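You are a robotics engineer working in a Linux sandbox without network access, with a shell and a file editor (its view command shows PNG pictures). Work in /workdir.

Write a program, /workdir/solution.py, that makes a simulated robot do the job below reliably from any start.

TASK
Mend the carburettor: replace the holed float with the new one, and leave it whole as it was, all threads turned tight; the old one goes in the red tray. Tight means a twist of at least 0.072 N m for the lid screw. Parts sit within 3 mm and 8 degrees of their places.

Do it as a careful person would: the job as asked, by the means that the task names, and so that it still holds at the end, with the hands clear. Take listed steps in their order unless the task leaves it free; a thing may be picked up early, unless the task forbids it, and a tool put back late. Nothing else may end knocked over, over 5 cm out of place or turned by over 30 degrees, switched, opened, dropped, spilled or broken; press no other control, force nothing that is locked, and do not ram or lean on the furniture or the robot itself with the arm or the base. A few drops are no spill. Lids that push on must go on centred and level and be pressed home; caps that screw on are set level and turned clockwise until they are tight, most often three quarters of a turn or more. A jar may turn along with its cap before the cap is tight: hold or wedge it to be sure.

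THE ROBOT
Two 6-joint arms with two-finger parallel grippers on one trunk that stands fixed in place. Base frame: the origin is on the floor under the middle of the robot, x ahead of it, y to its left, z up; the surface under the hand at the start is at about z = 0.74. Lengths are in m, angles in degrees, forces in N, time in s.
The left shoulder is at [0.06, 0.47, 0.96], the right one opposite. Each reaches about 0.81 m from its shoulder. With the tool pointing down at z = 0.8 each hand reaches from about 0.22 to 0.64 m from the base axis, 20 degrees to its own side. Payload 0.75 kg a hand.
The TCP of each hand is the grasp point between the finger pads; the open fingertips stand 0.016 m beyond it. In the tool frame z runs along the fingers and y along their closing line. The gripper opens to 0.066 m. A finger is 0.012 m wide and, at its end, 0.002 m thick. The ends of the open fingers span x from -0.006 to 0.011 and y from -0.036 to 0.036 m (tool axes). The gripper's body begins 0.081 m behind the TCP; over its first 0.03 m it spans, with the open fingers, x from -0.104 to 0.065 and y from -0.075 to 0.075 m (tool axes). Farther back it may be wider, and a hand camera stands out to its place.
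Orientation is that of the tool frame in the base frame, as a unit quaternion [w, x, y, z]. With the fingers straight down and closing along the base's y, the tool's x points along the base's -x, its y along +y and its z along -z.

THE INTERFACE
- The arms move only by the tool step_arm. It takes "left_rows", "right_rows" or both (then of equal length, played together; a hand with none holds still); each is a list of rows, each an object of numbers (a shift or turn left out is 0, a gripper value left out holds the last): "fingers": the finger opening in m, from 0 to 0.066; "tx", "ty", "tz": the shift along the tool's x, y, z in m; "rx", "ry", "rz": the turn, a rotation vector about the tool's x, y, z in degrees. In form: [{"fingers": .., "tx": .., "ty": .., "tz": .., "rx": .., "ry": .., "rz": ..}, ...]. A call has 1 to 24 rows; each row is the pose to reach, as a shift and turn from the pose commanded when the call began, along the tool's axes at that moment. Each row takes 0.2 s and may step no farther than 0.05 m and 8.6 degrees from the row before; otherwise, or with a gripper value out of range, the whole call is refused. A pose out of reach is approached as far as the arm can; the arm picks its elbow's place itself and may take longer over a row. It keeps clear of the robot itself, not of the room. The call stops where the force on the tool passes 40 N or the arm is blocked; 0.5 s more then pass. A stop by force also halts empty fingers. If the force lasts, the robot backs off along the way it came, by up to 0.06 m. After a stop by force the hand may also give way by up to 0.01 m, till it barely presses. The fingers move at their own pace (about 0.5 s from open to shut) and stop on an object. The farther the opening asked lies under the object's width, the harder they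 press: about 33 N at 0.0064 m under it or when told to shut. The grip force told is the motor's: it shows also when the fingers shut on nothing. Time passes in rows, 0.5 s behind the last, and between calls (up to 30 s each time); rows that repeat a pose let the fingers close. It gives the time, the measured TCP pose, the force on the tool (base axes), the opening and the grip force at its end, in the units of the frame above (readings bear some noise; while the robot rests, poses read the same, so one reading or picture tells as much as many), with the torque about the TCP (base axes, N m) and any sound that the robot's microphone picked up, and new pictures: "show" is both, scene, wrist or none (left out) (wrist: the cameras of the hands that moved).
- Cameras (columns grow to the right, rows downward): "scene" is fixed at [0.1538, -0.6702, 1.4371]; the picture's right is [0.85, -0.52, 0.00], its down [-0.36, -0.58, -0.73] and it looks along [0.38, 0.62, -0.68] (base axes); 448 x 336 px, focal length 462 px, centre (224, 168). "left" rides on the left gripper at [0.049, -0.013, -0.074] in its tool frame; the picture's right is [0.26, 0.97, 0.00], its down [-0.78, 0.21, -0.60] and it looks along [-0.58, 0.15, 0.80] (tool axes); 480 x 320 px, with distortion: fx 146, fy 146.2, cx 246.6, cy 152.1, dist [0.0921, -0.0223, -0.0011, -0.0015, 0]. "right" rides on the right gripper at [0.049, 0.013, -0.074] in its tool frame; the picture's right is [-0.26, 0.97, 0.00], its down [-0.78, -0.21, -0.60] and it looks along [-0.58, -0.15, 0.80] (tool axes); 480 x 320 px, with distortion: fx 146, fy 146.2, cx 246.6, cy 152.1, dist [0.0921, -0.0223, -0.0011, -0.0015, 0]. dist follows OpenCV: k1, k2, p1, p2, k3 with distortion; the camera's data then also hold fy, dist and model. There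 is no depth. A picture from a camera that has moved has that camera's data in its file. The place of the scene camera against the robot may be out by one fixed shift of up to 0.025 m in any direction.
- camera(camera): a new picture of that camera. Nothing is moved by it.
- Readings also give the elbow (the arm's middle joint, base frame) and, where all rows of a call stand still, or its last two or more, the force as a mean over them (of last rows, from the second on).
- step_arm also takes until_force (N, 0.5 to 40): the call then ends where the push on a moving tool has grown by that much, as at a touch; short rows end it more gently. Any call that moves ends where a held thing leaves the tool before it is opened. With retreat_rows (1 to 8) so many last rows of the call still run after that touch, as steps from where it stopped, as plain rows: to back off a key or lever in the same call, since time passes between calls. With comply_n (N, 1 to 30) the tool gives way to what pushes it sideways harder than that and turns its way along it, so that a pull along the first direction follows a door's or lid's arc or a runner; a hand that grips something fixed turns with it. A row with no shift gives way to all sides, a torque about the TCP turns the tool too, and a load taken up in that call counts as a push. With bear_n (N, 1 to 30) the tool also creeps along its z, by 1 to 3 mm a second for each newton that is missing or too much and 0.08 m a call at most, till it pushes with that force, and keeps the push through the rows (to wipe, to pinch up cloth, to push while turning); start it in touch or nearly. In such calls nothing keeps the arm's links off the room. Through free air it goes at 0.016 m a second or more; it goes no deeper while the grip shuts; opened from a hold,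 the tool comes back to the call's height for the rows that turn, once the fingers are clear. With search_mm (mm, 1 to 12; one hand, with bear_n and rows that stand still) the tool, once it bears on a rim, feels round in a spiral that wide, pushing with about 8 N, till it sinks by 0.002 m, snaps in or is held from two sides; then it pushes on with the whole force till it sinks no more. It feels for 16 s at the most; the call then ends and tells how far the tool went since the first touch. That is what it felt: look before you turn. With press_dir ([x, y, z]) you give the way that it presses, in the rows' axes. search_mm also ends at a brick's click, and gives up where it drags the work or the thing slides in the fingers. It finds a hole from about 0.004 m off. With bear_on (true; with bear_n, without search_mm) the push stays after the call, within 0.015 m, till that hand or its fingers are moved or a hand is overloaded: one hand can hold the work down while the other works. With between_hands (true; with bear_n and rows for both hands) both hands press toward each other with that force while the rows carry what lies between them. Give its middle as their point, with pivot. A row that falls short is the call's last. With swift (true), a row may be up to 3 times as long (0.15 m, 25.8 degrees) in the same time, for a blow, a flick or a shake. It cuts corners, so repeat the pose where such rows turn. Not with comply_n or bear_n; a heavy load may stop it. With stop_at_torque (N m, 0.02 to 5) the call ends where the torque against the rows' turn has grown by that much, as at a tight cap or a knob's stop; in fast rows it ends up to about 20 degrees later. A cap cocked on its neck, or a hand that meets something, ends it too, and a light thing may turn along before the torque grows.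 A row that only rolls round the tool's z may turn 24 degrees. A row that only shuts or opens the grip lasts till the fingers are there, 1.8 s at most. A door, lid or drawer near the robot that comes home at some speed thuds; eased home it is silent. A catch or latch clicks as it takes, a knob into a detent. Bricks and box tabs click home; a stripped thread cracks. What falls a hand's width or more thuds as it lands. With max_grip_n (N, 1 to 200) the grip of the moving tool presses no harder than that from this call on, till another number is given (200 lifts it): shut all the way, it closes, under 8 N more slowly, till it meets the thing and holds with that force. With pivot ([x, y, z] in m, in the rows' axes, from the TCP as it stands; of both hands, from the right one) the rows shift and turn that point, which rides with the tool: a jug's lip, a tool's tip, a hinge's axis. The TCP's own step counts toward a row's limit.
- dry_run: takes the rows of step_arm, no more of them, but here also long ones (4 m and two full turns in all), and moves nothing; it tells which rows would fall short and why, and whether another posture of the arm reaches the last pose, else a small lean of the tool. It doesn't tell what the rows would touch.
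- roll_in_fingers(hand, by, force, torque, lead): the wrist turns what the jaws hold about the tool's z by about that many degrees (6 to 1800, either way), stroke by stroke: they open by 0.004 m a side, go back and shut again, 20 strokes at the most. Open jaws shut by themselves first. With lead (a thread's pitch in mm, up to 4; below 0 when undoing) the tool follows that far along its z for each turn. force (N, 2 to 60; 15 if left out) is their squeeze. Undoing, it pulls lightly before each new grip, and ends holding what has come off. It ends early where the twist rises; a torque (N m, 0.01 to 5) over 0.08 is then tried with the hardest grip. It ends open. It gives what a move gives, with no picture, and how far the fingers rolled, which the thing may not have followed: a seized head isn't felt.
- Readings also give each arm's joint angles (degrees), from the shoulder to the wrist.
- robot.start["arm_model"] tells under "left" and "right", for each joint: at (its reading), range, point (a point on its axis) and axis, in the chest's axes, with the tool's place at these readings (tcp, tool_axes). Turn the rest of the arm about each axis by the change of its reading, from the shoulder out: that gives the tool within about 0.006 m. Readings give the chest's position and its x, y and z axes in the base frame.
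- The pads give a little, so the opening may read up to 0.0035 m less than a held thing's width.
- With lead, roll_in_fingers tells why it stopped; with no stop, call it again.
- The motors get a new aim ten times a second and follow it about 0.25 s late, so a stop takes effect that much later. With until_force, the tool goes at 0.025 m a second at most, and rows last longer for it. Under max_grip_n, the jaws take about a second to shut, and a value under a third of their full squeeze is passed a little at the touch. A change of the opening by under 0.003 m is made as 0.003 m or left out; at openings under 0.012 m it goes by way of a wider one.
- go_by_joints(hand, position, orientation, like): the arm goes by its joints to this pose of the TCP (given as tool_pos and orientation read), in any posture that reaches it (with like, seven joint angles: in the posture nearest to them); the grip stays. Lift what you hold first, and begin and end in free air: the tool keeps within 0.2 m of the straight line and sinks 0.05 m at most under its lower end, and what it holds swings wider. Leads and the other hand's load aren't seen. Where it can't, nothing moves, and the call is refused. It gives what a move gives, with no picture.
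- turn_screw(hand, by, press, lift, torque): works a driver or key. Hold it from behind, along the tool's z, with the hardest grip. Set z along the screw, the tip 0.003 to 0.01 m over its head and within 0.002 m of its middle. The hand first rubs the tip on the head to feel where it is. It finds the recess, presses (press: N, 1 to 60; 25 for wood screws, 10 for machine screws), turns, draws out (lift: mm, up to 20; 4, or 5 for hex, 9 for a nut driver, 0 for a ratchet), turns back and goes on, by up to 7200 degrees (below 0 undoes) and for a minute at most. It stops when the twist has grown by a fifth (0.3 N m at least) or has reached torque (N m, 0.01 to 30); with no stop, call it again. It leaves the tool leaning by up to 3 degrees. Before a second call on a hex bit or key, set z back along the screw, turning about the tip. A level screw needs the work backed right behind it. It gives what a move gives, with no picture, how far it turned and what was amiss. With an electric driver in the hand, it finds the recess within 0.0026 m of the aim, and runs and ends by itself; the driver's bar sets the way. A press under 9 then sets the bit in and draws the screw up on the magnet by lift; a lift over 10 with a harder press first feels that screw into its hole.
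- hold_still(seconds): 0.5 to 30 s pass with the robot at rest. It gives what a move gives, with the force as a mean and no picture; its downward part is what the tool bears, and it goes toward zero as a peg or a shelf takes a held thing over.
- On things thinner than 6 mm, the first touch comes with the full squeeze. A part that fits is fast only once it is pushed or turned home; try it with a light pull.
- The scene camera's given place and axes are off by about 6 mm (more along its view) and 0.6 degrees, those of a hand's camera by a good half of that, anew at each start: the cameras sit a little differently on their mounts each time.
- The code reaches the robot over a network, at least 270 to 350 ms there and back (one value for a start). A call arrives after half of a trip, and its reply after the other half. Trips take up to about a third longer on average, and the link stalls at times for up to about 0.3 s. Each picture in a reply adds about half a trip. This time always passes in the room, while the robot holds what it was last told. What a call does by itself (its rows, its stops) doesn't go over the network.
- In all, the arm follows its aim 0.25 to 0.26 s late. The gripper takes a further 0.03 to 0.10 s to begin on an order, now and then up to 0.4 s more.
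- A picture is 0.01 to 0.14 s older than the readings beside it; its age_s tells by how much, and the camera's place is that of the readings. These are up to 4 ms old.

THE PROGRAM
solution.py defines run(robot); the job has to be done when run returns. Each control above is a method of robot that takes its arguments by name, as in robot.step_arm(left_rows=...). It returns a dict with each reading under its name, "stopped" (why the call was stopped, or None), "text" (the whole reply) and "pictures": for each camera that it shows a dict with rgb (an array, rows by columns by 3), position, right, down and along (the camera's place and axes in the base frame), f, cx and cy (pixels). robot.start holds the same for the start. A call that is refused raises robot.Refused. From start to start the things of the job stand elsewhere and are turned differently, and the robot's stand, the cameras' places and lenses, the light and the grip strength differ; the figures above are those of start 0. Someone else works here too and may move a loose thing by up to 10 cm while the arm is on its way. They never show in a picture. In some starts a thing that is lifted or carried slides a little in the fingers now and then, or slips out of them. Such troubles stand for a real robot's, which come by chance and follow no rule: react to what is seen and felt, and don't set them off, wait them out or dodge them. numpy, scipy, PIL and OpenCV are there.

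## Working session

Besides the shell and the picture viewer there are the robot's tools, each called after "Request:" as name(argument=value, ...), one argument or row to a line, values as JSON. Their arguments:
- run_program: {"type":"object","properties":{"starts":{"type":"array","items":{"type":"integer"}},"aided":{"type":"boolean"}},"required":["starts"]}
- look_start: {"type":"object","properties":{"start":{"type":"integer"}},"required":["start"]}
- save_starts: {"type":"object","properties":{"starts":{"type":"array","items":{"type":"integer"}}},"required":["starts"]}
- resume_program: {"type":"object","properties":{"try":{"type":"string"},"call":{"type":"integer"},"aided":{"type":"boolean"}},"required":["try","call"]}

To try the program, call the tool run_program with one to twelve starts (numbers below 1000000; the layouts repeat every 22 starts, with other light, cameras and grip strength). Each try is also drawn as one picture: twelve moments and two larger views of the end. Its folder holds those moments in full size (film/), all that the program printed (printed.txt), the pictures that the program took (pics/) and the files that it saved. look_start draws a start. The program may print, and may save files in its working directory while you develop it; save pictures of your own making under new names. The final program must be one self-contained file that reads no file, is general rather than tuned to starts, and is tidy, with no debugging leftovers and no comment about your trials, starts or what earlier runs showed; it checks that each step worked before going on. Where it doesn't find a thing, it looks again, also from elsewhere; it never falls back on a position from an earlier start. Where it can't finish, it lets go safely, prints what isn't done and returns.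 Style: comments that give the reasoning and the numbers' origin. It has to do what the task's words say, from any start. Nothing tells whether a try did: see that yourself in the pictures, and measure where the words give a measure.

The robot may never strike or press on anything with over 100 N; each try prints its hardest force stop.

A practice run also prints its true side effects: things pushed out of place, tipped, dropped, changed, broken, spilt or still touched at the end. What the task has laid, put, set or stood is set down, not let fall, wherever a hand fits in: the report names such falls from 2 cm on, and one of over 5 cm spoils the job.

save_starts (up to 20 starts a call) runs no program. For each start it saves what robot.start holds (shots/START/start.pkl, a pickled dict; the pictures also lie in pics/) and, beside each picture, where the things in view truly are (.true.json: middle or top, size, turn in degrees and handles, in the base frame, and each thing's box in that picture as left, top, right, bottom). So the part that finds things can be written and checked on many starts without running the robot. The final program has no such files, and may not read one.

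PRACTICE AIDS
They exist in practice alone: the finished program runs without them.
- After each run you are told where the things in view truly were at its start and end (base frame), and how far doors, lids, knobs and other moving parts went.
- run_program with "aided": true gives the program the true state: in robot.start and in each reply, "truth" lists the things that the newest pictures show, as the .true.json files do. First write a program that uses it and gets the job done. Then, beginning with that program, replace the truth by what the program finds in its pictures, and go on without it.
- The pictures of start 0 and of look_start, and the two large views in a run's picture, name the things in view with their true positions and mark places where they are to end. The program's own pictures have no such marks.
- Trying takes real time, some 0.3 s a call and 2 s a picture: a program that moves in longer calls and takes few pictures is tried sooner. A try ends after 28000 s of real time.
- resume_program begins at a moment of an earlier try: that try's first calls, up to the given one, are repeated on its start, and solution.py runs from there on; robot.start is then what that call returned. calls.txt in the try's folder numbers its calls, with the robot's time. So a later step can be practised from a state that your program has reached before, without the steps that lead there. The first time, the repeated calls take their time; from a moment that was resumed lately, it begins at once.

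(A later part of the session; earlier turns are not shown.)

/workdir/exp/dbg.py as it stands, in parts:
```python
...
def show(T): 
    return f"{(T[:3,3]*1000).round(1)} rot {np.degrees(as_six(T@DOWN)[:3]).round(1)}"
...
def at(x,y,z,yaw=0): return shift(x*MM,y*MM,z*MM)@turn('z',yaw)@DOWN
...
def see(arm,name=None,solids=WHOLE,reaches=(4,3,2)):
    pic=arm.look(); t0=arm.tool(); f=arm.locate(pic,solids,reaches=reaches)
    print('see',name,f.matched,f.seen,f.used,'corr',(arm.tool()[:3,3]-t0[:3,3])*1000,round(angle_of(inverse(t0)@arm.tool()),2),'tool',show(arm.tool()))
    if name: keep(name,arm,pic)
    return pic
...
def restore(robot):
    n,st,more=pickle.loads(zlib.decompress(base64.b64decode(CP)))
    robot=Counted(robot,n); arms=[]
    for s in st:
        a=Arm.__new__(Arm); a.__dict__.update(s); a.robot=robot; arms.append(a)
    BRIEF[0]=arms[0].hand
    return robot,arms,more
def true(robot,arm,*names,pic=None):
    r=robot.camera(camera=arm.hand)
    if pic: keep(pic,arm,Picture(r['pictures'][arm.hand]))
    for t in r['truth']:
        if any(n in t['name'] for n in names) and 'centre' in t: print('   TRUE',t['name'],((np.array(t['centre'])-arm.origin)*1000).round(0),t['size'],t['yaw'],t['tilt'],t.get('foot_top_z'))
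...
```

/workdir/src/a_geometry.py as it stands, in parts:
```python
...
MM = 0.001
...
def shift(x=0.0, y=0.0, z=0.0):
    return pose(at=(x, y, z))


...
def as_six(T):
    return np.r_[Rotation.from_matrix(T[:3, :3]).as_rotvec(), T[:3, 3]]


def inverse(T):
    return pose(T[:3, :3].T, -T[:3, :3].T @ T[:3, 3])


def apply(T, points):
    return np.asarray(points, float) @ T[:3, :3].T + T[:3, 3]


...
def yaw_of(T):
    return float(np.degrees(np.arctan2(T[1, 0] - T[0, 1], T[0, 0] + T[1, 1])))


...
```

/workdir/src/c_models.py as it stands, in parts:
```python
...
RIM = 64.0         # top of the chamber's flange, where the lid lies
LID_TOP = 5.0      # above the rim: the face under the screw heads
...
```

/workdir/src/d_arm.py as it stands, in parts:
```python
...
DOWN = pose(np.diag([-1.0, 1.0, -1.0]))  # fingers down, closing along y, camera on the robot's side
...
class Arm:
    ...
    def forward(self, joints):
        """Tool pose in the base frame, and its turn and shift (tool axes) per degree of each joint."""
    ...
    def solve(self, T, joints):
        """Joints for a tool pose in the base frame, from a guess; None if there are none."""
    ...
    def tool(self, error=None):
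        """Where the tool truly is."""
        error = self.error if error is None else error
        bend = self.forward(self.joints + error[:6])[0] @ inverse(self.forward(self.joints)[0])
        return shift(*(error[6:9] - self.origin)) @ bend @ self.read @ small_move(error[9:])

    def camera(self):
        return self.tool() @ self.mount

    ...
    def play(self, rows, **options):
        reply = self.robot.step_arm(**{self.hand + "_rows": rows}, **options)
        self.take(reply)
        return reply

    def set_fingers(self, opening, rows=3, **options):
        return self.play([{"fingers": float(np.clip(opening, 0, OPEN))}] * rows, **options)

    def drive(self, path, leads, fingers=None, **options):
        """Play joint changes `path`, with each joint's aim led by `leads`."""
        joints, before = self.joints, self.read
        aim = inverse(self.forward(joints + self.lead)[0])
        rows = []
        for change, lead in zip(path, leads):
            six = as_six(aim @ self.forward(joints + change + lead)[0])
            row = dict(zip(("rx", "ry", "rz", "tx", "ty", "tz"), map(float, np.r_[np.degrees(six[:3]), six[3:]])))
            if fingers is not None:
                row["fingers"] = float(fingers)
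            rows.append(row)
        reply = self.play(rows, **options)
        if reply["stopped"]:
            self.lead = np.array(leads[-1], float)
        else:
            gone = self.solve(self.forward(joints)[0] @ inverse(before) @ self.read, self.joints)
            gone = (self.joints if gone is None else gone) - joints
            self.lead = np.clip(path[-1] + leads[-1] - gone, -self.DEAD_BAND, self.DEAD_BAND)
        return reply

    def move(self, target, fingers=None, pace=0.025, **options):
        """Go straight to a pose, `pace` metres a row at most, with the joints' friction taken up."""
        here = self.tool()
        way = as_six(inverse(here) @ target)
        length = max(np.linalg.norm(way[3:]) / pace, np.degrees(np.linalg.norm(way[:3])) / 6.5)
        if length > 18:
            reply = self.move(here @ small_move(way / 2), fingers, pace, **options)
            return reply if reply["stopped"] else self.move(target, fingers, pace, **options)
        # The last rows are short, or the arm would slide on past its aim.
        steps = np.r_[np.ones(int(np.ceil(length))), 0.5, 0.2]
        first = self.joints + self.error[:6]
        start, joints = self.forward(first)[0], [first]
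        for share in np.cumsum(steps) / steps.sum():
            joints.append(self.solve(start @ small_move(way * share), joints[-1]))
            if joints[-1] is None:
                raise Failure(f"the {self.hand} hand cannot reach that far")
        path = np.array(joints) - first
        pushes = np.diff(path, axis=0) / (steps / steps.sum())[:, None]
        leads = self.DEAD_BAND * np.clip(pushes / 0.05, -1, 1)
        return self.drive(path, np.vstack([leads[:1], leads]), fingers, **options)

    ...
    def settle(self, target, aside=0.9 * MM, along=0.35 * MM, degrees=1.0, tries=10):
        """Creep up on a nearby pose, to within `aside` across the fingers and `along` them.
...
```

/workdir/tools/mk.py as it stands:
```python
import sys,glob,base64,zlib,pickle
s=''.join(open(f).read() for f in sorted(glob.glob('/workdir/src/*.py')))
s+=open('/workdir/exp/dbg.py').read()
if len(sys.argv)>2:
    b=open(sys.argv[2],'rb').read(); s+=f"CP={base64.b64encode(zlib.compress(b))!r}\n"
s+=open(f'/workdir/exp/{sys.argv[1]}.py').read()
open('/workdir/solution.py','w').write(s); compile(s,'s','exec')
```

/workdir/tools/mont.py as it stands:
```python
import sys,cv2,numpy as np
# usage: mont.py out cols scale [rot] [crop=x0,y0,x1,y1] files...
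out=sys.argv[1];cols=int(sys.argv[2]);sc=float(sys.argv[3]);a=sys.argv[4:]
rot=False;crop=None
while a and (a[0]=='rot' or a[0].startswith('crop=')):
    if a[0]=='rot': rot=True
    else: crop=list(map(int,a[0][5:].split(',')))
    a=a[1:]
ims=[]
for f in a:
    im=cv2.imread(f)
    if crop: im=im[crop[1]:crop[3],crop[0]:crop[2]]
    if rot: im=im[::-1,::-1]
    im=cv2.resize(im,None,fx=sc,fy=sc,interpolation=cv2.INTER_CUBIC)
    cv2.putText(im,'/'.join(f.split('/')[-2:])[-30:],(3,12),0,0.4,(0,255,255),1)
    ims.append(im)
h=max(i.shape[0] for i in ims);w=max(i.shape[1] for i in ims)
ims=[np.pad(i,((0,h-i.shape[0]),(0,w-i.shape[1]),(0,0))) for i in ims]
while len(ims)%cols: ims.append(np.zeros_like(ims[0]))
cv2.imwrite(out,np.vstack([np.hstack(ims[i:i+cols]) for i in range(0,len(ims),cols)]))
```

```bash
cd /workdir && python - <<'E'
s=open('src/d_arm.py').read()
old=s[s.index("    def drive("):s.index("    def move(")]
new='''    def drive(self, path, leads, fingers=None, slack=0.0, **options):
        """Play joint changes `path`, with each joint's aim led by `leads`.

        `slack` is how many degrees a contact may hold a joint back beyond its friction.
        """
        joints, before = self.joints, self.read
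        aim = inverse(self.forward(joints + self.lead)[0])
        rows = []
        for change, lead in zip(path, leads):
            six = as_six(aim @ self.forward(joints + change + lead)[0])
            row = dict(zip(("rx", "ry", "rz", "tx", "ty", "tz"), map(float, np.r_[np.degrees(six[:3]), six[3:]])))
            if fingers is not None:
                row["fingers"] = float(fingers)
            rows.append(row)
        reply = self.play(rows, **options)
        if reply["stopped"]:
            self.lead = np.array(leads[-1], float)
        else:
            gone = self.solve(self.forward(joints)[0] @ inverse(before) @ self.read, self.joints)
            gone = (self.joints if gone is None else gone) - joints
            self.lead = np.clip(path[-1] + leads[-1] - gone, -self.DEAD_BAND - slack, self.DEAD_BAND + slack)
        return reply

'''
s=s.replace(old,new)
s+='''
    def swivel(self, point, spot, degrees, fingers, pace=20.0, **options):
        """Set the fingers, then turn about the upright through the tool's `point`, which ends over `spot`.

        The wrist alone does it, leaning by a degree or so, so that the other joints stay put.
        """
        first = self.joints + self.error[:6]
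        here = self.tool()
        base = here @ inverse(self.forward(first)[0])

        def state(change):
            T = base @ self.forward(first + change)[0]
            return np.r_[apply(T, point)[:2] / MM, yaw_of(T @ inverse(here))]

        start, end = state(np.zeros(6)), np.r_[np.asarray(spot)[:2] / MM, degrees]
        path = [np.zeros(6)]
        for goal in np.linspace(start, end, int(np.ceil(abs(degrees) / pace)) + 1)[1:]:
            change = path[-1].copy()
            for _ in range(3):
                now = state(change)
                slopes = np.array([(state(change + 0.01 * e) - now) / 0.01 for e in np.eye(6)[3:]]).T
                change[3:] += np.linalg.solve(slopes, goal - now)
            path.append(change)
        leads = [np.r_[self.lead[:3], self.DEAD_BAND[3:] * np.clip(step[3:] / 0.05, -1, 1)]
                 for step in np.diff(path, axis=0)]
        return self.drive(path + path[-1:], [self.lead] + leads + leads[-1:], fingers, slack=1.0,
                          swift=pace > 8, **options)
'''
open('src/d_arm.py','w').write(s)
E
cat > exp/e8.py <<'E'
def run(robot):
    robot,(A,B),_=restore(robot)
    tipz=RIM+LID_TOP+16
    S=np.array([0,-31*MM])
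    for x,h,grip in ((3,1.2,25),(3,1.2,200),(3,.5,200),(3,2,200),(1,1.2,200),(5,1.2,200),(3,-.5,200)):
        P=np.array([x,0,14])*MM
        T=at(0,-31,tipz+h,100)@shift(x=-x*MM)
        A.set_fingers(.014,1); A.move(T); A.settle(T,.6*MM,.2*MM); see(A); A.settle(T,.6*MM,.2*MM)
        print('CONFIG',x,h,grip,show(A.tool()),A.force)
        out=[]
        for th in (.05,.08,.11,.14,.18,.24,.32):
            y0=yaw_of(A.tool()@DOWN)
            r=A.swivel(P,S,-16,0,pace=2,stop_at_torque=th,max_grip_n=grip)
            y1=yaw_of(A.tool()@DOWN)
            print('  ',th,'w',A.opening,A.grip,'turn',round(y1-y0,1),'tq',r['right_wrist_torque'][2],A.force,(apply(A.tool(),P)*1000).round(1),r['stopped'])
            stopped=r['stopped']
            A.swivel(P,S,100-y1+.01,.014)
            if not stopped: break
        true(robot,A,'lid screw')
E
python tools/mk.py e8 runs/008_start0/cp_at.pkl
```

```text
(no output)
```

Request:
resume_program(
  try="008_start0",
  call=22,
  aided=true,
)

```text
start 0: the program ran to its end; ended at 252 s after 158 calls; force stops 0; side effects: cb lid is still touched; cb screw1 is still touched; picture: runs/010_start0/film.png
truly, at the start (base frame, m): new float middle [0.333, -0.094, 0.766], turned -22.0 degrees; float chamber lid middle [0.433, -0.14, 0.821], turned -90.0 degrees; lid screw middle [0.433, -0.171, 0.806], turned -90.0 degrees; red tray top [0.479, 0.005, 0.744], turned -81.0 degrees; red tray middle [0.479, 0.005, 0.751], turned 99.0 degrees; cross screwdriver middle [0.312, -0.281, 0.755], turned 67.0 degrees; screw block middle [0.494, -0.257, 0.746], turned -110.0 degrees; carburettor leaflet middle [0.652, -0.156, 0.873], turned -89.0 degrees; finned head middle [0.348, -0.5, 0.755], turned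 -90.0 degrees; new barrel middle [0.506, -0.515, 0.778], turned -90.0 degrees
truly, at the end (base frame, m): new float middle [0.333, -0.094, 0.766], turned -22.0 degrees; float chamber lid middle [0.433, -0.14, 0.821], turned -90.0 degrees; lid screw middle [0.433, -0.171, 0.806], turned -107.0 degrees; red tray top [0.479, 0.005, 0.744], turned -81.0 degrees; screw block middle [0.494, -0.257, 0.746], turned -110.0 degrees; cross screwdriver middle [0.312, -0.281, 0.755], turned 67.0 degrees; red tray middle [0.479, 0.005, 0.751], turned 99.0 degrees; carburettor leaflet middle [0.652, -0.156, 0.873], turned -89.0 degrees; new barrel middle [0.506, -0.515, 0.778], turned -90.0 degrees
.1 100. ]
CONFIG 3 1.2 200 [  0.5 -29.5  86.4] rot [ -0.5   0.2 100.2] [ 1.  -0.1  0.4]
   0.05 w 0.008 32.6 turn -15.8 tq 0.09 [3.  1.3 5.1] [ -0.  -32.7  72.4] None
   TRUE lid screw [  0. -31.  66.] [0.009, 0.009, 0.015] -100.0 0 [0.799, 0.814]
see None 95 105 True corr [-0.26  0.24 -0.22] 0.12 tool [ -0.3 -27.9  86.3] rot [ 0.7 -0.2 99.9]
CONFIG 3 0.5 200 [ -0.4 -27.9  86.3] rot [-0.4 -0.2 99.7] [ 1.4  2.2 12.4]
   0.05 w 0.008 33.2 turn -11.1 tq -0.1 [0.5 2.4 4.7] [  0.1 -30.8  72.1] stopped in row 8 (right hand): the torque grew by the amount asked; the commanded pose is now the measured one
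   0.08 w 0.0077 32.6 turn -15.0 tq 0.07 [3.2 2.3 0.1] [  0.1 -30.3  72.3] None
   TRUE lid screw [  0. -31.  66.] [0.009, 0.009, 0.015] -103.0 0 [0.799, 0.814]
see None 94 103 True corr [-0.37  0.28 -0.13] 0.1 tool [ -2.1 -28.6  86.1] rot [  0.3   0.5 100. ]
CONFIG 3 2 200 [ -0.6 -27.9  87.1] rot [ -0.  -0. 100.] [ 3.5  5.  -3.3]
   0.05 w 0.0074 32.9 turn -1.6 tq -0.07 [1.1 0.9 0.6] [ -0.1 -31.1  73.3] stopped in row 3 (right hand): the torque grew by the amount asked; the commanded pose is now the measured one
   0.08 w 0.0074 33.1 turn -14.7 tq 0.1 [ 1.1  1.4 -1. ] [  0.1 -30.8  73.4] None
   TRUE lid screw [  0. -31.  66.] [0.009, 0.009, 0.015] -104.0 0 [0.799, 0.814]
see None 93 98 True corr [-0.5   0.14 -0.09] 0.12 tool [  1.7 -32.2  86.3] rot [ -0.   -0.2 100. ]
CONFIG 1 1.2 200 [ -3.  -27.1  86.1] rot [ -0.1  -0.1 100.6] [-1.1 -0.3  1.5]
   0.05 w 0.0077 33.0 turn -15.4 tq 0.1 [-2.5  0.   0.4] [ -0.  -28.3  72.4] None
   TRUE lid screw [  0. -31.  66.] [0.009, 0.009, 0.015] -105.0 0 [0.799, 0.814]
see None 114 122 True corr [-0.46  0.56 -0.11] 0.17 tool [ -3.8 -20.8  86.2] rot [ 0.7 -0.7 99.9]
CONFIG 5 1.2 200 [  1.  -28.6  86.1] rot [  0.    0.5 100. ] [-6.2 -8.5  7.4]
   0.05 w 0.0077 33.0 turn -10.3 tq -0.15 [0.8 1.5 4.5] [ -0.2 -32.9  72.1] stopped in row 8 (right hand): the torque grew by the amount asked; the commanded pose is now the measured one
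   0.08 w 0.0077 33.0 turn -15.0 tq 0.12 [-0.7 -3.5  0.6] [ -0.2 -31.5  72.1] None
   TRUE lid screw [  0. -31.  66.] [0.009, 0.009, 0.015] -106.0 0 [0.799, 0.814]
see None 98 110 True corr [-0.09  0.05  0.06] 0.04 tool [ -0.2 -27.   86.2] rot [ -0.4  -0.4 100. ]
CONFIG 3 -0.5 200 [ -0.  -26.9  86.4] rot [ -0.5  -0.3 100.2] [-8.3  0.  20.8]
   0.05 w 0.0077 33.2 turn -15.4 tq 0.12 [-10.2  -2.2  22.9] [  0.3 -30.9  72.5] None
   TRUE lid screw [  0. -31.  66.] [0.009, 0.009, 0.015] -107.0 0 [0.799, 0.814]
```

```bash
cd /workdir; cut -c1-150 runs/010_start0/printed.txt | head -14
```

```text
see None 98 108 True corr [-0.4   0.09  0.09] 0.08 tool [ -1.4 -27.8  86.4] rot [  0.4   0.2 100.1]
CONFIG 3 1.2 25 [ -0.9 -27.7  86. ] rot [  0.2  -0.2 100. ] [1.9 1.4 1.9]
   0.05 w 0.008 25.9 turn -15.9 tq 0.02 [-1.5 -1.5  0. ] [  0.1 -30.8  72.3] None
   TRUE lid screw [  0. -31.  66.] [0.009, 0.009, 0.015] -91.0 0 [0.799, 0.814]
see None 93 106 True corr [-0.26  0.16 -0.05] 0.09 tool [ -0.8 -27.5  86.3] rot [  0.2  -0.1 100. ]
CONFIG 3 1.2 200 [  0.5 -29.5  86.4] rot [ -0.5   0.2 100.2] [ 1.  -0.1  0.4]
   0.05 w 0.008 32.6 turn -15.8 tq 0.09 [3.  1.3 5.1] [ -0.  -32.7  72.4] None
   TRUE lid screw [  0. -31.  66.] [0.009, 0.009, 0.015] -100.0 0 [0.799, 0.814]
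see None 95 105 True corr [-0.26  0.24 -0.22] 0.12 tool [ -0.3 -27.9  86.3] rot [ 0.7 -0.2 99.9]
CONFIG 3 0.5 200 [ -0.4 -27.9  86.3] rot [-0.4 -0.2 99.7] [ 1.4  2.2 12.4]
   0.05 w 0.008 33.2 turn -11.1 tq -0.1 [0.5 2.4 4.7] [  0.1 -30.8  72.1] stopped in row 8 (right hand): the torque grew by the amount asked; the comm
   0.08 w 0.0077 32.6 turn -15.0 tq 0.07 [3.2 2.3 0.1] [  0.1 -30.3  72.3] None
   TRUE lid screw [  0. -31.  66.] [0.009, 0.009, 0.015] -103.0 0 [0.799, 0.814]
see None 94 103 True corr [-0.37  0.28 -0.13] 0.1 tool [ -2.1 -28.6  86.1] rot [  0.3   0.5 100. ]
```

```bash
cd /workdir && cat > exp/e9.py <<'E'
def run(robot):
    robot,(A,B),_=restore(robot)
    tipz=RIM+LID_TOP+16
    def trial(P,S,th,grip,wide,close=0):
        y0=yaw_of(A.tool()@DOWN)
        r=A.swivel(P,S,-20,close,pace=4,stop_at_torque=th,max_grip_n=grip)
        y1=yaw_of(A.tool()@DOWN); g=A.grip
        A.swivel(P,S,100-y1+.01,wide)
        return bool(r['stopped']),g,r['right_wrist_torque'][2]
    P=np.array([3,0,14])*MM; S=np.array([0,-31*MM])
    T=at(0,-31,tipz+1.8,100)@shift(x=-3*MM)
    A.set_fingers(.014,1); A.move(T); A.settle(T,.6*MM,.2*MM)
    print('free',[trial(P,S,.02,200,.014,.014) for _ in range(4)])
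    for grip in (16,200):
      for th in (.02,.03,.04,.05,.06,.07):
        o=[trial(P,S,th,grip,.014) for _ in range(3)]
        print('screw',grip,th,o,show(A.tool()))
        if not any(x[0] for x in o): break
    true(robot,A,'lid screw')
    A.move(at(0,-31,130,100)); A.move(at(0,0,130,100),fingers=.034); see(A)
    T=at(0,0,tipz+10,100)@shift(x=-3*MM); S=np.zeros(2)
    A.move(T); A.settle(T,.6*MM,1*MM)
    for grip in (10,16,24,200):
        lo,hi=.02,.5
        for k in range(6):
            th=(lo+hi)/2; o=trial(P,S,th,grip,.032)
            if o[0]: lo=th
            else: hi=th
        print('boss',grip,round(lo,3),round(hi,3),o)
E
python tools/mk.py e9 runs/008_start0/cp_at.pkl
```

```text
(no output)
```

Request:
resume_program(
  try="008_start0",
  call=22,
  aided=true,
)

```text
start 0: the program ran to its end; ended at 238 s after 93 calls; force stops 0; side effects: none; picture: runs/011_start0/film.png
truly, at the start (base frame, m): new float middle [0.333, -0.094, 0.766], turned -22.0 degrees; float chamber lid middle [0.433, -0.14, 0.821], turned -90.0 degrees; lid screw middle [0.433, -0.171, 0.806], turned -90.0 degrees; red tray top [0.479, 0.005, 0.744], turned -81.0 degrees; red tray middle [0.479, 0.005, 0.751], turned 99.0 degrees; cross screwdriver middle [0.312, -0.281, 0.755], turned 67.0 degrees; screw block middle [0.494, -0.257, 0.746], turned -110.0 degrees; carburettor leaflet middle [0.652, -0.156, 0.873], turned -89.0 degrees; finned head middle [0.348, -0.5, 0.755], turned -90.0 degrees; new barrel middle [0.506, -0.515, 0.778], turned -90.0 degrees
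truly, at the end (base frame, m): new float middle [0.333, -0.094, 0.766], turned -22.0 degrees; float chamber lid middle [0.433, -0.14, 0.821], turned -90.0 degrees; lid screw middle [0.433, -0.109, 0.806], turned -90.0 degrees; lid screw middle [0.433, -0.171, 0.806], turned -90.0 degrees; red tray top [0.479, 0.005, 0.744], turned -81.0 degrees; screw block middle [0.494, -0.257, 0.746], turned -110.0 degrees; red tray middle [0.479, 0.005, 0.751], turned 99.0 degrees; carburettor leaflet middle [0.652, -0.156, 0.873], turned -89.0 degrees; cross screwdriver middle [0.312, -0.281, 0.755], turned 67.0 degrees; new barrel middle [0.506, -0.515, 0.778], turned -90.0 degrees
free [(False, 0.1, 0.11), (False, 0.2, 0.07), (False, 0.0, 0.07), (False, 0.1, 0.05)]
screw 16 0.02 [(False, 25.4, 0.06), (False, 25.2, 0.06), (False, 16.9, 0.05)] [ -1.3 -28.   89.1] rot [ 0.2  0.5 99.9]
screw 200 0.02 [(False, 32.7, 0.04), (False, 33.1, 0.05), (False, 33.2, 0.07)] [ -0.6 -29.   89.2] rot [-0.3  0.7 99.7]
   TRUE lid screw [  0. -31.  66.] [0.009, 0.009, 0.015] -90.0 0 [0.799, 0.814]
see None 163 181 True corr [-0.18 -0.33 -0.56] 0.32 tool [ -1.3  -0.7 130.4] rot [  0.3  -0.5 100.4]
boss 10 0.08 0.087 (False, 8.1, 0.17)
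boss 16 0.125 0.133 (False, 15.0, 0.21)
boss 24 0.148 0.155 (True, 19.3, -0.2)
boss 200 0.237 0.245 (True, 32.9, -0.27)
```

```bash
cd /workdir && cat tools/tab.py && python tools/tab.py; grep -h -A12 '"cross screwdriver"' shots/0/pics/*scene*.true.json | head -60 | tr -d '\n ' | cut -c1-900; cat start0/pics/000_scene.true.json 2>/dev/null | tr -d ' \n' | cut -c1-300
```

```text
import json,glob,pickle,sys,numpy as np
for s in sorted(int(x.split('/')[1]) for x in glob.glob('shots/*')):
    T={}
    for f in glob.glob(f'shots/{s}/pics/*.true.json'):
        for t in json.load(open(f))['things']:
            if 'centre' in t: T[t['name']]=t
    d=pickle.load(open(f'shots/{s}/start.pkl','rb'))
    print(s,'cam',d['pictures']['scene']['position'],d['pictures']['scene']['f'],'L',d['left_tool_pos'],'R',d['right_tool_pos'],d['chest position'])
    for n,t in sorted(T.items()): print('    ',n,t['centre'],t['size'],t['yaw'])
0 cam [ 0.1538 -0.6702  1.4371] 461.6 L [0.3493, 0.0497, 0.9892] R [0.358, -0.261, 1.0718] [0.0, -0.0001, 0.96]
     carburettor leaflet [0.652, -0.156, 0.873] [0.42, 0.193, 0.265] -89.0
     cross screwdriver [0.312, -0.281, 0.755] [0.204, 0.034, 0.031] 67.0
     finned head [0.348, -0.5, 0.755] [0.092, 0.092, 0.03] -90.0
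     float chamber lid [0.433, -0.14, 0.821] [0.076, 0.047, 0.042] -90.0
     lid screw [0.433, -0.171, 0.806] [0.009, 0.009, 0.015] -90.0
     new barrel [0.506, -0.515, 0.778] [0.092, 0.116, 0.076] -90.0
     new float [0.333, -0.094, 0.766] [0.034, 0.034, 0.053] -22.0
     red tray [0.479, 0.005, 0.751] [0.11, 0.09, 0.022] 99.0
     screw block [0.494, -0.257, 0.746] [0.07, 0.032, 0.012] -110.0
1 cam [-0.1417  0.3606  1.1831] 461.6 L [0.2778, 0.0825, 1.0485] R [0.3643, -0.203, 1.0401] [-0.0, 0.0, 0.96]
     carburettor leaflet [0.752, -0.12, 0.873] [0.42, 0.193, 0.265] -74.0
     cross screwdriver [0.407, -0.251, 0.755] [0.204, 0.034, 0.031] 80.0
     finned head [0.398, -0.45, 0.755] [0.092, 0.092, 0.03] -90.0
     float chamber lid [0.483, -0.09, 0.821] [0.076, 0.047, 0.042] -90.0
     new barrel [0.556, -0.465, 0.778] [0.092, 0.116, 0.076] -90.0
     new float [0.557, 0.128, 0.766] [0.034, 0.034, 0.053] -132.0
     red tray [0.468, 0.036, 0.751] [0.11, 0.09, 0.022] -173.0
     screw block [0.483, -0.251, 0.746] [0.07, 0.032, 0.012] -81.0
2 cam [ 0.0966 -0.5516  1.8539] 461.6 L [0.3412, 0.2426, 1.0715] R [0.2842, -0.0464, 1.0405] [-0.0, -0.0001, 0.96]
     cross screwdriver [0.376, -0.065, 0.755] [0.204, 0.034, 0.031] 58.0
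     finned head [0.398, -0.3, 0.755] [0.092, 0.092, 0.03] -90.0
     float chamber lid [0.483, 0.06, 0.821] [0.076, 0.047, 0.042] -90.0
     new float [0.559, 0.199, 0.766] [0.034, 0.034, 0.053] 70.0
     red tray [0.344, 0.134, 0.751] [0.11, 0.09, 0.022] -73.0
3 cam [-0.0998  0.4426  1.3555] 461.6 L [0.3679, 0.1979, 1.0143] R [0.3223, -0.1435, 0.9916] [-0.0001, 0.0002, 0.9599]
     brass washer [0.328, -0.51, 0.757] [0.018, 0.017, 0.002] -90.0
     carburettor leaflet [0.684, -0.105, 0.873] [0.42, 0.193, 0.265] -89.0
     cross screwdriver [0.326, -0.198, 0.755] [0.204, 0.034, 0.031] 76.0
     finned head [0.348, -0.4, 0.755] [0.092, 0.092, 0.03] -90.0
     float chamber lid [0.433, -0.04, 0.821] [0.076, 0.047, 0.042] -90.0
     head nut [0.276, -0.51, 0.754] [0.015, 0.013, 0.012] -90.0
     lid screw [0.433, -0.071, 0.806] [0.009, 0.009, 0.015] -90.0
     new barrel [0.506, -0.415, 0.778] [0.092, 0.116, 0.076] -90.0
     new float [0.51, 0.106, 0.766] [0.034, 0.034, 0.053] 136.0
     red tray [0.378, 0.084, 0.751] [0.11, 0.09, 0.022] 54.0
     screw block [0.455, -0.192, 0.746] [0.07, 0.032, 0.012] -90.0
4 cam [-0.2267 -1.2164  1.8999] 461.6 L [0.3515, 0.0165, 0.9886] R [0.4413, -0.3588, 1.0327] [0.0, -0.0, 0.9601]
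     black plug cap [0.568, -0.675, 0.761] [0.02, 0.019, 0.042] -90.0
     brass washer [0.378, -0.707, 0.757] [0.018, 0.017, 0.002] -90.0
     carburettor leaflet [0.72, -0.249, 0.873] [0.42, 0.193, 0.265] -94.0
     cross screwdriver [0.358, -0.304, 0.755] [0.204, 0.034, 0.031] 51.0
     finned head [0.398, -0.55, 0.755] [0.092, 0.092, 0.03] -90.0
     float chamber lid [0.483, -0.19, 0.821] [0.076, 0.047, 0.042] -90.0
     head nut [0.326, -0.66, 0.754] [0.015, 0.013, 0.012] -90.0
     lid screw [0.483, -0.221, 0.806] [0.009, 0.009, 0.015] -90.0
     new barrel [0.556, -0.565, 0.778] [0.092, 0.116, 0.076] -90.0
     new float [0.483, -0.065, 0.766] [0.034, 0.034, 0.053] -107.0
     new piston [0.483, -0.675, 0.762] [0.04, 0.04, 0.044] -90.0
     red tray [0.344, -0.039, 0.751] [0.11, 0.09, 0.022] -110.0
     screw block [0.547, -0.358, 0.746] [0.07, 0.032, 0.012] -103.0
5 cam [ 0.0885 -0.61    1.4213] 461.6 L [0.3468, 0.0647, 0.9891] R [0.3306, -0.2557, 1.0957] [0.0001, 0.0, 0.9601]
     cross screwdriver [0.428, -0.334, 0.755] [0.204, 0.034, 0.031] 59.0
     float chamber lid [0.533, -0.19, 0.821] [0.076, 0.047, 0.042] -90.0
     new float [0.546, -0.057, 0.766] [0.034, 0.034, 0.053] -163.0
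     red tray [0.409, -0.036, 0.751] [0.11, 0.09, 0.022] -96.0
     screw block [0.572, -0.327, 0.746] [0.07, 0.032, 0.012] -108.0
6 cam [ 0.3164 -0.7083  1.4673] 461.6 L [0.3428, 0.0814, 0.9902] R [0.3745, -0.3016, 1.0492] [0.0001, -0.0, 0.9601]
     carburettor leaflet [0.716, -0.191, 0.873] [0.42, 0.193, 0.265] -81.0
     cross screwdriver [0.337, -0.268, 0.755] [0.204, 0.034, 0.031] 58.0
     finned head [0.398, -0.55, 0.755] [0.092, 0.092, 0.03] -90.0
     float chamber lid [0.483, -0.19, 0.821] [0.076, 0.047, 0.042] -90.0
     new barrel [0.556, -0.565, 0.778] [0.092, 0.116, 0.076] -90.0
     new float [0.519, 0.017, 0.766] [0.034, 0.034, 0.053] -140.0
     red tray [0.4, -0.051, 0.751] [0.11, 0.09, 0.022] 60.0
     screw block [0.488, -0.352, 0.746] [0.07, 0.032, 0.012] -100.0
7 cam [ 0.2623 -0.6717  1.3769] 440.5 L [0.3288, 0.131, 0.9906] R [0.26, -0.1273, 1.0761] [0.0001, 0.0, 0.9601]
     cross screwdriver [0.374, -0.161, 0.755] [0.204, 0.034, 0.031] 82.0
     float chamber lid [0.483, -0.09, 0.821] [0.076, 0.047, 0.042] -90.0
     new float [0.617, 0.058, 0.766] [0.034, 0.034, 0.053] 25.0
     red tray [0.366, 0.056, 0.751] [0.11, 0.09, 0.022] -92.0
     screw block [0.526, -0.196, 0.746] [0.07, 0.032, 0.012] -84.0
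8 cam [ 0.1506 -0.6235  1.4336] 461.6 L [0.3242, 0.1404, 0.9913] R [0.316, -0.1589, 1.0699] [-0.0001, -0.0001, 0.9599]
     cross screwdriver [0.339, -0.184, 0.755] [0.204, 0.034, 0.031] 60.0
     finned head [0.398, -0.45, 0.755] [0.092, 0.092, 0.03] -90.0
     float chamber lid [0.483, -0.09, 0.821] [0.076, 0.047, 0.042] -90.0
     new float [0.493, 0.046, 0.766] [0.034, 0.034, 0.053] 97.0
     red tray [0.359, 0.021, 0.751] [0.11, 0.09, 0.022] 62.0
     screw block [0.492, -0.29, 0.746] [0.07, 0.032, 0.012] -101.0
9 cam [ 0.3691 -0.7798  1.4056] 453.7 L [0.2805, 0.0717, 1.0615] R [0.3537, -0.2216, 1.016] [-0.0, 0.0, 0.9599]
     cross screwdriver [0.422, -0.289, 0.755] [0.204, 0.034, 0.031] 73.0
     finned head [0.448, -0.55, 0.755] [0.092, 0.092, 0.03] -90.0
     float chamber lid [0.533, -0.19, 0.821] [0.076, 0.047, 0.042] -90.0
     new float [0.572, -0.024, 0.766] [0.034, 0.034, 0.053] 83.0
     red tray [0.475, -0.029, 0.751] [0.11, 0.09, 0.022] 77.0
     screw block [0.607, -0.324, 0.746] [0.07, 0.032, 0.012] -87.0
10 cam [ 0.1808 -0.7053  1.3756] 461.6 L [0.278, 0.0797, 1.067] R [0.3489, -0.2297, 1.0546] [-0.0002, 0.0001, 0.96]
     brass washer [0.378, -0.56, 0.757] [0.018, 0.017, 0.002] -90.0
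     cross screwdriver [0.423, -0.265, 0.755] [0.204, 0.034, 0.031] 71.0
     finned head [0.398, -0.45, 0.755] [0.092, 0.092, 0.03] -90.0
     float chamber lid [0.483, -0.09, 0.821] [0.076, 0.047, 0.042] -90.0
     head nut [0.326, -0.56, 0.754] [0.015, 0.013, 0.012] -90.0
     new barrel [0.556, -0.465, 0.778] [0.092, 0.116, 0.076] -90.0
     new float [0.54, 0.077, 0.766] [0.034, 0.034, 0.053] 150.0
     red tray [0.371, 0.002, 0.751] [0.11, 0.09, 0.022] -103.0
     screw block [0.572, -0.255, 0.746] [0.07, 0.032, 0.012] -97.0
11 cam [ 0.2692 -0.6259  1.5004] 461.6 L [0.3315, 0.1206, 0.9912] R [0.3077, -0.1753, 1.0895] [-0.0, -0.0001, 0.9601]
     cross screwdriver [0.32, -0.228, 0.755] [0.204, 0.034, 0.031] 58.0
     finned head [0.348, -0.45, 0.755] [0.092, 0.092, 0.03] -90.0
     float chamber lid [0.433, -0.09, 0.821] [0.076, 0.047, 0.042] -90.0
     lid screw [0.433, -0.121, 0.806] [0.009, 0.009, 0.015] -90.0
     new float [0.317, -0.061, 0.766] [0.034, 0.034, 0.053] -46.0
     red tray [0.417, 0.066, 0.751] [0.11, 0.09, 0.022] -125.0
     screw block [0.453, -0.25, 0.746] [0.07, 0.032, 0.012] -63.0
12 cam [ 0.1538 -0.6897  1.301 ] 461.6 L [0.2681, 0.1094, 1.0727] R [0.3121, -0.1661, 1.0577] [-0.0001, -0.0, 0.96]
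     carburettor leaflet [0.694, -0.087, 0.873] [0.42, 0.193, 0.265] -87.0
     cross screwdriver [0.321, -0.212, 0.755] [0.204, 0.034, 0.031] 67.0
     finned head [0.348, -0.45, 0.755] [0.092, 0.092, 0.03] -90.0
     float chamber lid [0.433, -0.09, 0.821] [0.076, 0.047, 0.042] -90.0
     new barrel [0.506, -0.465, 0.778] [0.092, 0.116, 0.076] -90.0
     new float [0.529, 0.043, 0.766] [0.034, 0.034, 0.053] 55.0
     red tray [0.383, 0.063, 0.751] [0.11, 0.09, 0.022] -12.0
     screw block [0.521, -0.232, 0.746] [0.07, 0.032, 0.012] -67.0
13 cam [-0.0517  0.4358  1.8366] 461.6 L [0.3392, 0.0965, 1.0266] R [0.3726, -0.2836, 1.0222] [0.0, -0.0002, 0.9603]
     brass washer [0.378, -0.61, 0.757] [0.018, 0.017, 0.002] -90.0
     carburettor leaflet [0.706, -0.132, 0.873] [0.42, 0.193, 0.265] -85.0
     cross screwdriver [0.357, -0.294, 0.755] [0.204, 0.034, 0.031] 60.0
     finned head [0.398, -0.5, 0.755] [0.092, 0.092, 0.03] -90.0
     float chamber lid [0.483, -0.14, 0.821] [0.076, 0.047, 0.042] -90.0
     head nut [0.326, -0.61, 0.754] [0.015, 0.013, 0.012] -90.0
     new barrel [0.556, -0.515, 0.778] [0.092, 0.116, 0.076] -90.0
     new float [0.371, -0.114, 0.766] [0.034, 0.034, 0.053] 22.0
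     new piston [0.483, -0.625, 0.762] [0.04, 0.04, 0.044] -90.0
     red tray [0.476, 0.03, 0.751] [0.11, 0.09, 0.022] -89.0
     screw block [0.504, -0.308, 0.746] [0.07, 0.032, 0.012] -92.0
14 cam [-0.0151  0.0671  2.0041] 461.6 L [0.3292, 0.1297, 1.0152] R [0.3018, -0.1837, 1.1008] [0.0, -0.0, 0.96]
     carburettor leaflet [0.644, -0.131, 0.873] [0.42, 0.193, 0.265] -94.0
     cross screwdriver [0.343, -0.249, 0.755] [0.204, 0.034, 0.031] 83.0
     finned head [0.348, -0.45, 0.755] [0.092, 0.092, 0.03] -90.0
     float chamber lid [0.433, -0.09, 0.821] [0.076, 0.047, 0.042] -90.0
     lid screw [0.433, -0.121, 0.806] [0.009, 0.009, 0.015] -90.0
     new float [0.429, 0.113, 0.766] [0.034, 0.034, 0.053] -40.0
     red tray [0.296, 0.039, 0.751] [0.11, 0.09, 0.022] -91.0
     screw block [0.445, -0.28, 0.746] [0.07, 0.032, 0.012] -72.0
15 cam [ 0.1934 -0.5707  1.5424] 461.6 L [0.3483, 0.0486, 0.9895] R [0.3369, -0.2479, 1.0726] [-0.0002, -0.0001, 0.9602]
     carburettor leaflet [0.693, -0.199, 0.873] [0.42, 0.193, 0.265] -86.0
     cross screwdriver [0.422, -0.35, 0.755] [0.204, 0.034, 0.031] 54.0
     finned head [0.398, -0.55, 0.755] [0.092, 0.092, 0.03] -90.0
     float chamber lid [0.483, -0.19, 0.821] [0.076, 0.047, 0.042] -90.0
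     new float [0.531, 0.012, 0.766] [0.034, 0.034, 0.053] 96.0
     red tray [0.415, -0.041, 0.751] [0.11, 0.09, 0.022] 31.0
     screw block [0.536, -0.324, 0.746] [0.07, 0.032, 0.012] -96.0
16 cam [ 0.1478 -0.6644  1.3822] 461.6 L [0.3432, 0.0831, 1.0266] R [0.3614, -0.2089, 1.0341] [0.0002, 0.0001, 0.9599]
     carburettor leaflet [0.734, -0.154, 0.873] [0.42, 0.193, 0.265] -95.0
     cross screwdriver [0.365, -0.177, 0.755] [0.204, 0.034, 0.031] 61.0
     finned head [0.398, -0.5, 0.755] [0.092, 0.092, 0.03] -90.0
     float chamber lid [0.483, -0.14, 0.821] [0.076, 0.047, 0.042] -90.0
     new barrel [0.556, -0.515, 0.778] [0.092, 0.116, 0.076] -90.0
     new float [0.548, 0.018, 0.766] [0.034, 0.034, 0.053] -157.0
     red tray [0.389, -0.006, 0.751] [0.11, 0.09, 0.022] 179.0
     screw block [0.505, -0.255, 0.746] [0.07, 0.032, 0.012] -81.0
17 cam [ 0.2481 -0.8117  1.3575] 452.7 L [0.2878, 0.0316, 1.049] R [0.3054, -0.1786, 1.1093] [-0.0, -0.0002, 0.96]
     cross screwdriver [0.35, -0.277, 0.755] [0.204, 0.034, 0.031] 64.0
     float chamber lid [0.483, -0.14, 0.821] [0.076, 0.047, 0.042] -90.0
     new float [0.53, 0.008, 0.766] [0.034, 0.034, 0.053] 40.0
     red tray [0.366, -0.055, 0.751] [0.11, 0.09, 0.022] 71.0
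     screw block [0.487, -0.254, 0.746] [0.07, 0.032, 0.012] -111.0
18 cam [ 0.1738 -0.646   1.4473] 461.6 L [0.3311, 0.1222, 0.9906] R [0.3035, -0.1815, 1.0738] [0.0, -0.0, 0.9598]
     cross screwdriver [0.343, -0.245, 0.755] [0.204, 0.034, 0.031] 41.0
     finned head [0.348, -0.45, 0.755] [0.092, 0.092, 0.03] -90.0
     float chamber lid [0.433, -0.09, 0.821] [0.076, 0.047, 0.042] -90.0
     lid screw [0.433, -0.121, 0.806] [0.009, 0.009, 0.015] -90.0
     new float [0.464, 0.064, 0.766] [0.034, 0.034, 0.053] 105.0
     red tray [0.338, 0.015, 0.751] [0.11, 0.09, 0.022] -28.0
     screw block [0.562, -0.177, 0.746] [0.07, 0.032, 0.012] -90.0
19 cam [-0.1348  0.3416  1.4864] 461.6 L [0.4057, 0.2662, 1.0151] R [0.2713, -0.1001, 1.0651] [-0.0001, -0.0001, 0.96]
     cross screwdriver [0.343, -0.144, 0.755] [0.204, 0.034, 0.031] 34.0
     finned head [0.348, -0.35, 0.755] [0.092, 0.092, 0.03] -90.0
     float chamber lid [0.433, 0.01, 0.821] [0.076, 0.047, 0.042] -90.0
     lid screw [0.433, -0.021, 0.806] [0.009, 0.009, 0.015] -90.0
     new float [0.476, 0.184, 0.766] [0.034, 0.034, 0.053] -13.0
     red tray [0.36, 0.15, 0.751] [0.11, 0.09, 0.022] -112.0
     screw block [0.492, -0.153, 0.746] [0.07, 0.032, 0.012] -118.0
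{"time_s":0.0,"things":[{"name":"newfloat","centre":[0.333,-0.094,0.766],"size":[0.034,0.034,0.053],"yaw":-22.0,"tilt":0,"foot_top_z":[0.74,0.793],"box":[139,213,158,237]},{"name":"floatchamberlid","centre":[0.433,-0.14,0.821],"size":[0.076,0.047,0.042],"yaw":-90.0,"tilt":0,"foot_top_z":[0.8,0.842],"box":[191,189,216,216]},{"name":"lidscrew","centre":[0.433,-0.171,0.806],"size":[0.009,0.009,0.015],"yaw":-90.0,"tilt":0,"foot_top_z":[0.799,0.814]},{"name":"redtray","top":[0.479,0.005,0.744],"size":[0.1,0.08],"yaw":-81.0},{"name":"redtray","centre":[0.479,0.005,0.751],"size":[0.11,0.09,0.022],"yaw":99.0,"tilt":0,"foot_top_z":[0.74,0.762],"box":[160,147,220,195]},{"name":"crossscrewdriver","centre":[0.312,-0.281,0.755],"size":[0.204,0.034,0.031],"yaw":67.0,"tilt":0,"foot_top_z":[0.74,0.771],"handles":[[0.29,-0.333,0.755]],"box":[176,258,197,336]},{"name":"screwblock","centre":[0.494,-0.257,0
```

```bash
cd /workdir && ls runs/004_start1 runs/005_start0 | tr '\n' ' '; python tools/mont.py view/m.png 2 2 shots/1/pics/000_right.png shots/11/pics/000_right.png shots/18/pics/000_right.png shots/1/pics/000_scene.png
```

```text
runs/004_start1: calls.txt carb00.pkl carb00.png carb01.pkl carb01.png carb02.pkl carb02.png carb03.pkl carb03.png carb04.pkl carb04.png carb05.pkl carb05.png carb06.pkl carb06.png carb07.pkl carb07.png carb08.pkl carb08.png carb09.pkl carb09.png carb10.pkl carb10.png carb11.pkl carb11.png carb12.pkl carb12.png carb13.pkl carb13.png carb14.pkl carb14.png carb15.pkl carb15.png carb16.pkl carb16.png carb17.pkl carb17.png carb18.pkl carb18.png film film.png fing00.pkl fing00.png fing08.pkl fing08.png fing20.pkl fing20.png fing35.pkl fing35.png fing50.pkl fing50.png fing66.pkl fing66.png pics printed.txt solution.py  runs/005_start0: calls.txt film film.png pics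 printed.txt solution.py 
```

View /workdir/view/m.png

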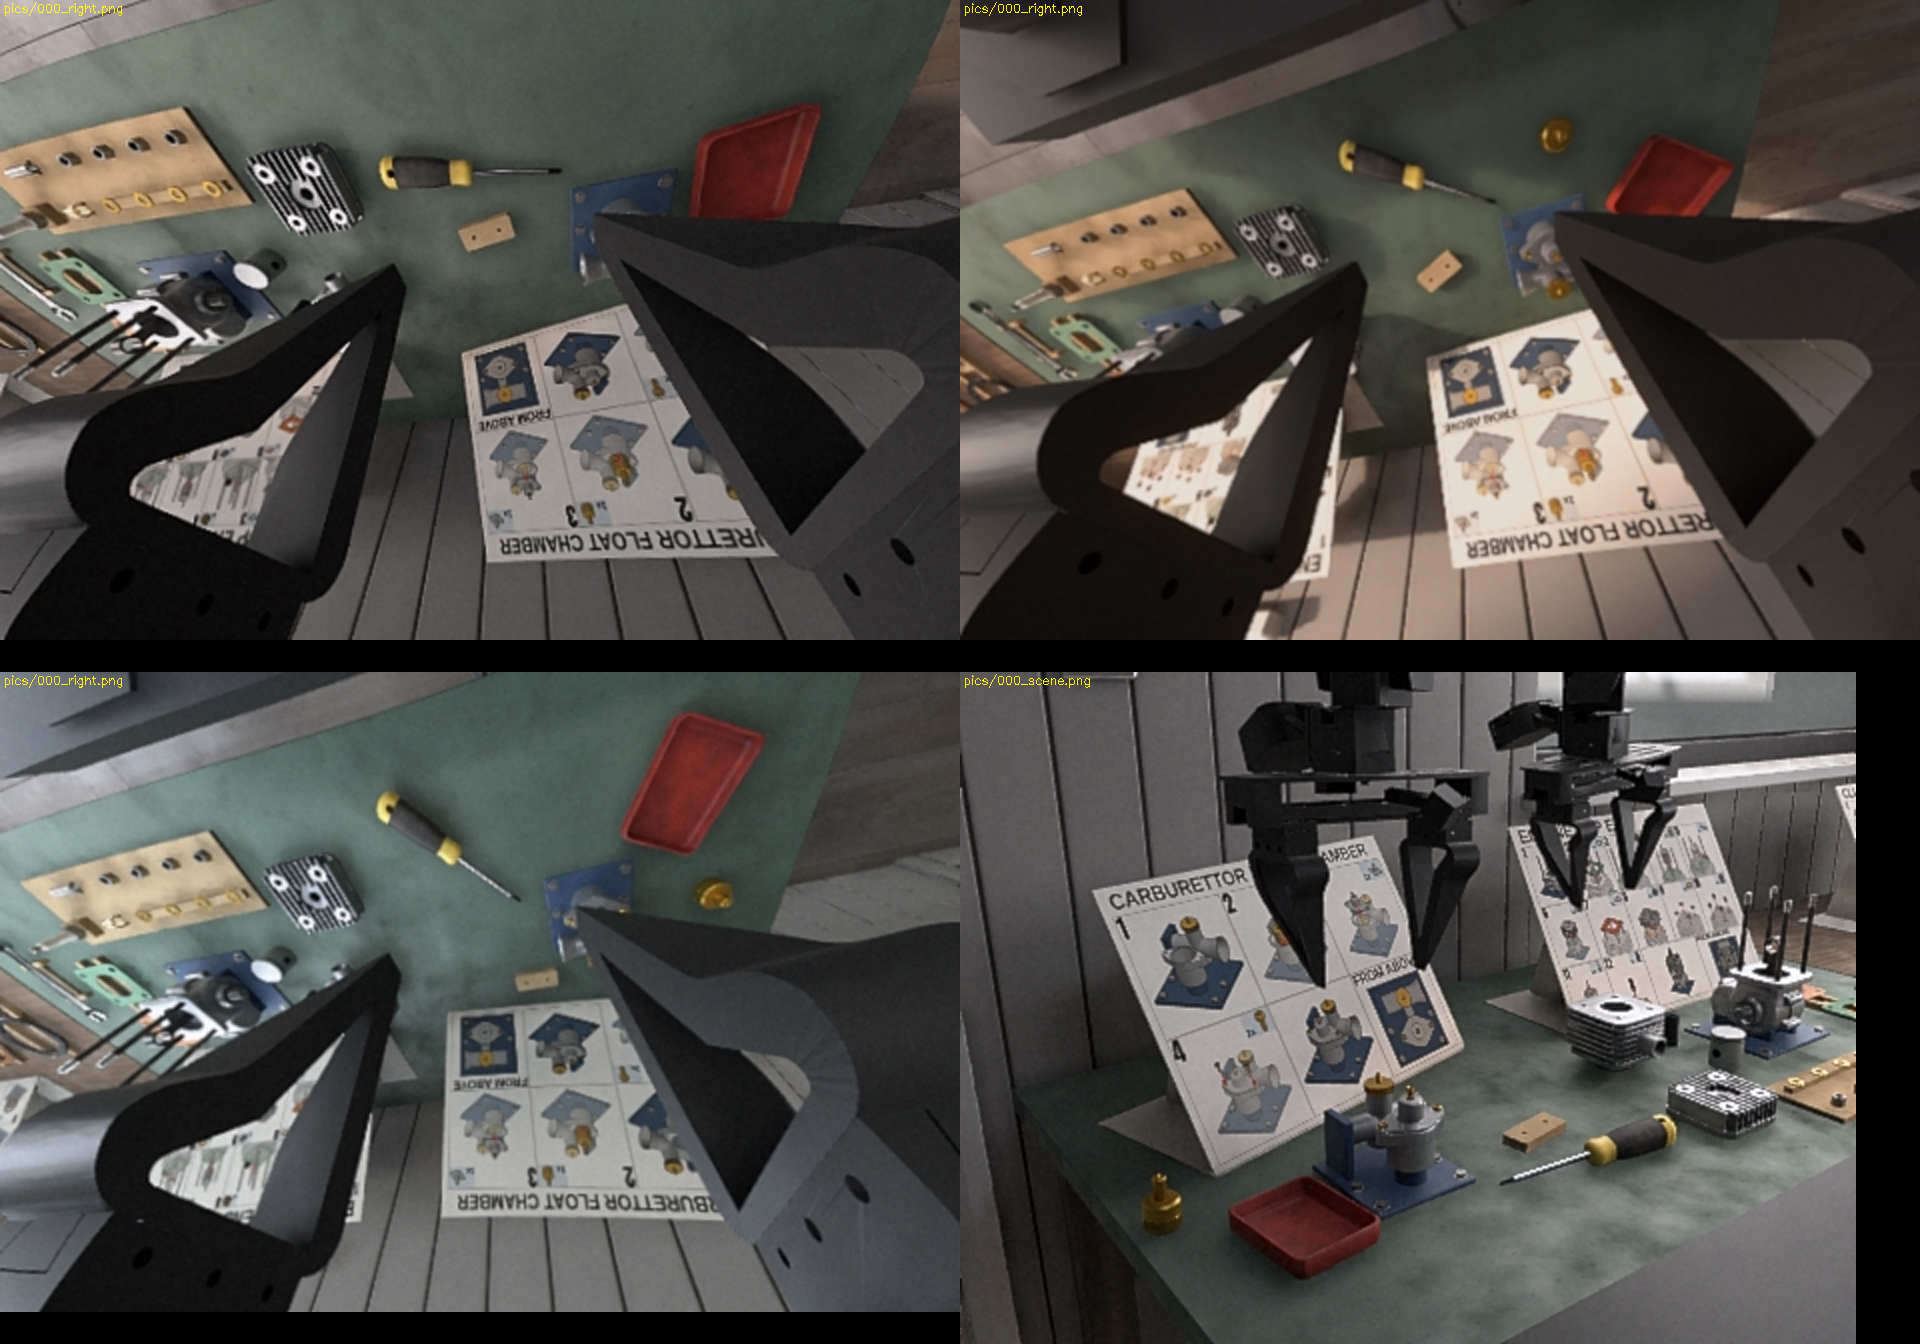

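```bash
cd /workdir && cat >> exp/dbg.py <<'E'
def tyaw(robot,arm,side=-1):
    r=robot.camera(camera=arm.hand)
    return [(t['yaw'],t['foot_top_z'][0]) for t in r['truth'] if t['name']=='lid screw' and (t['centre'][1]-arm.origin[1])*side>0]
E
cat > exp/e10.py <<'E'
def run(robot):
    robot,(A,B),_=restore(robot)
    P=np.array([3,0,14])*MM; S=np.array([0,-31*MM])
    def ready(yaw):
        T=at(0,-31,86.6,yaw)@shift(x=-3*MM)
        y=yaw_of(A.tool()@DOWN)
        A.swivel(P,S,yaw-y+.01,.014); ok=A.settle(T,1*MM,.35*MM)
        if not ok: print('unsettled',show(A.tool()))
    def go1(deg,grip,pace,**o):
        y0=yaw_of(A.tool()@DOWN)
        r=A.swivel(P,S,deg,0,pace=pace,max_grip_n=grip,**o)
        print(deg,grip,o,'turn',round(yaw_of(A.tool()@DOWN)-y0,1),'w',A.opening,A.grip,'z',round(A.tool()[2,3]*1000,1),A.force,bool(r['stopped']),tyaw(robot,A))
        return r['stopped']
    for k in range(2): ready(50); go1(70,200,7)
    for th in (.02,.03,.04,.05,.06,.07):
        for k in range(5):
            ready(110)
            if go1(-40,200,2,stop_at_torque=th): break
            if k==1 and th>.03: break
    for k in range(2): ready(50); go1(70,200,7)
    for g in (8,12,16,20,25,200):
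        for k in range(3 if g==8 else 2):
            ready(125); go1(-70,g,7)
    for k in range(6): ready(125); go1(-70,200,3.5)
E
python tools/mk.py e10 runs/008_start0/cp_at.pkl
```

```text
(no output)
```

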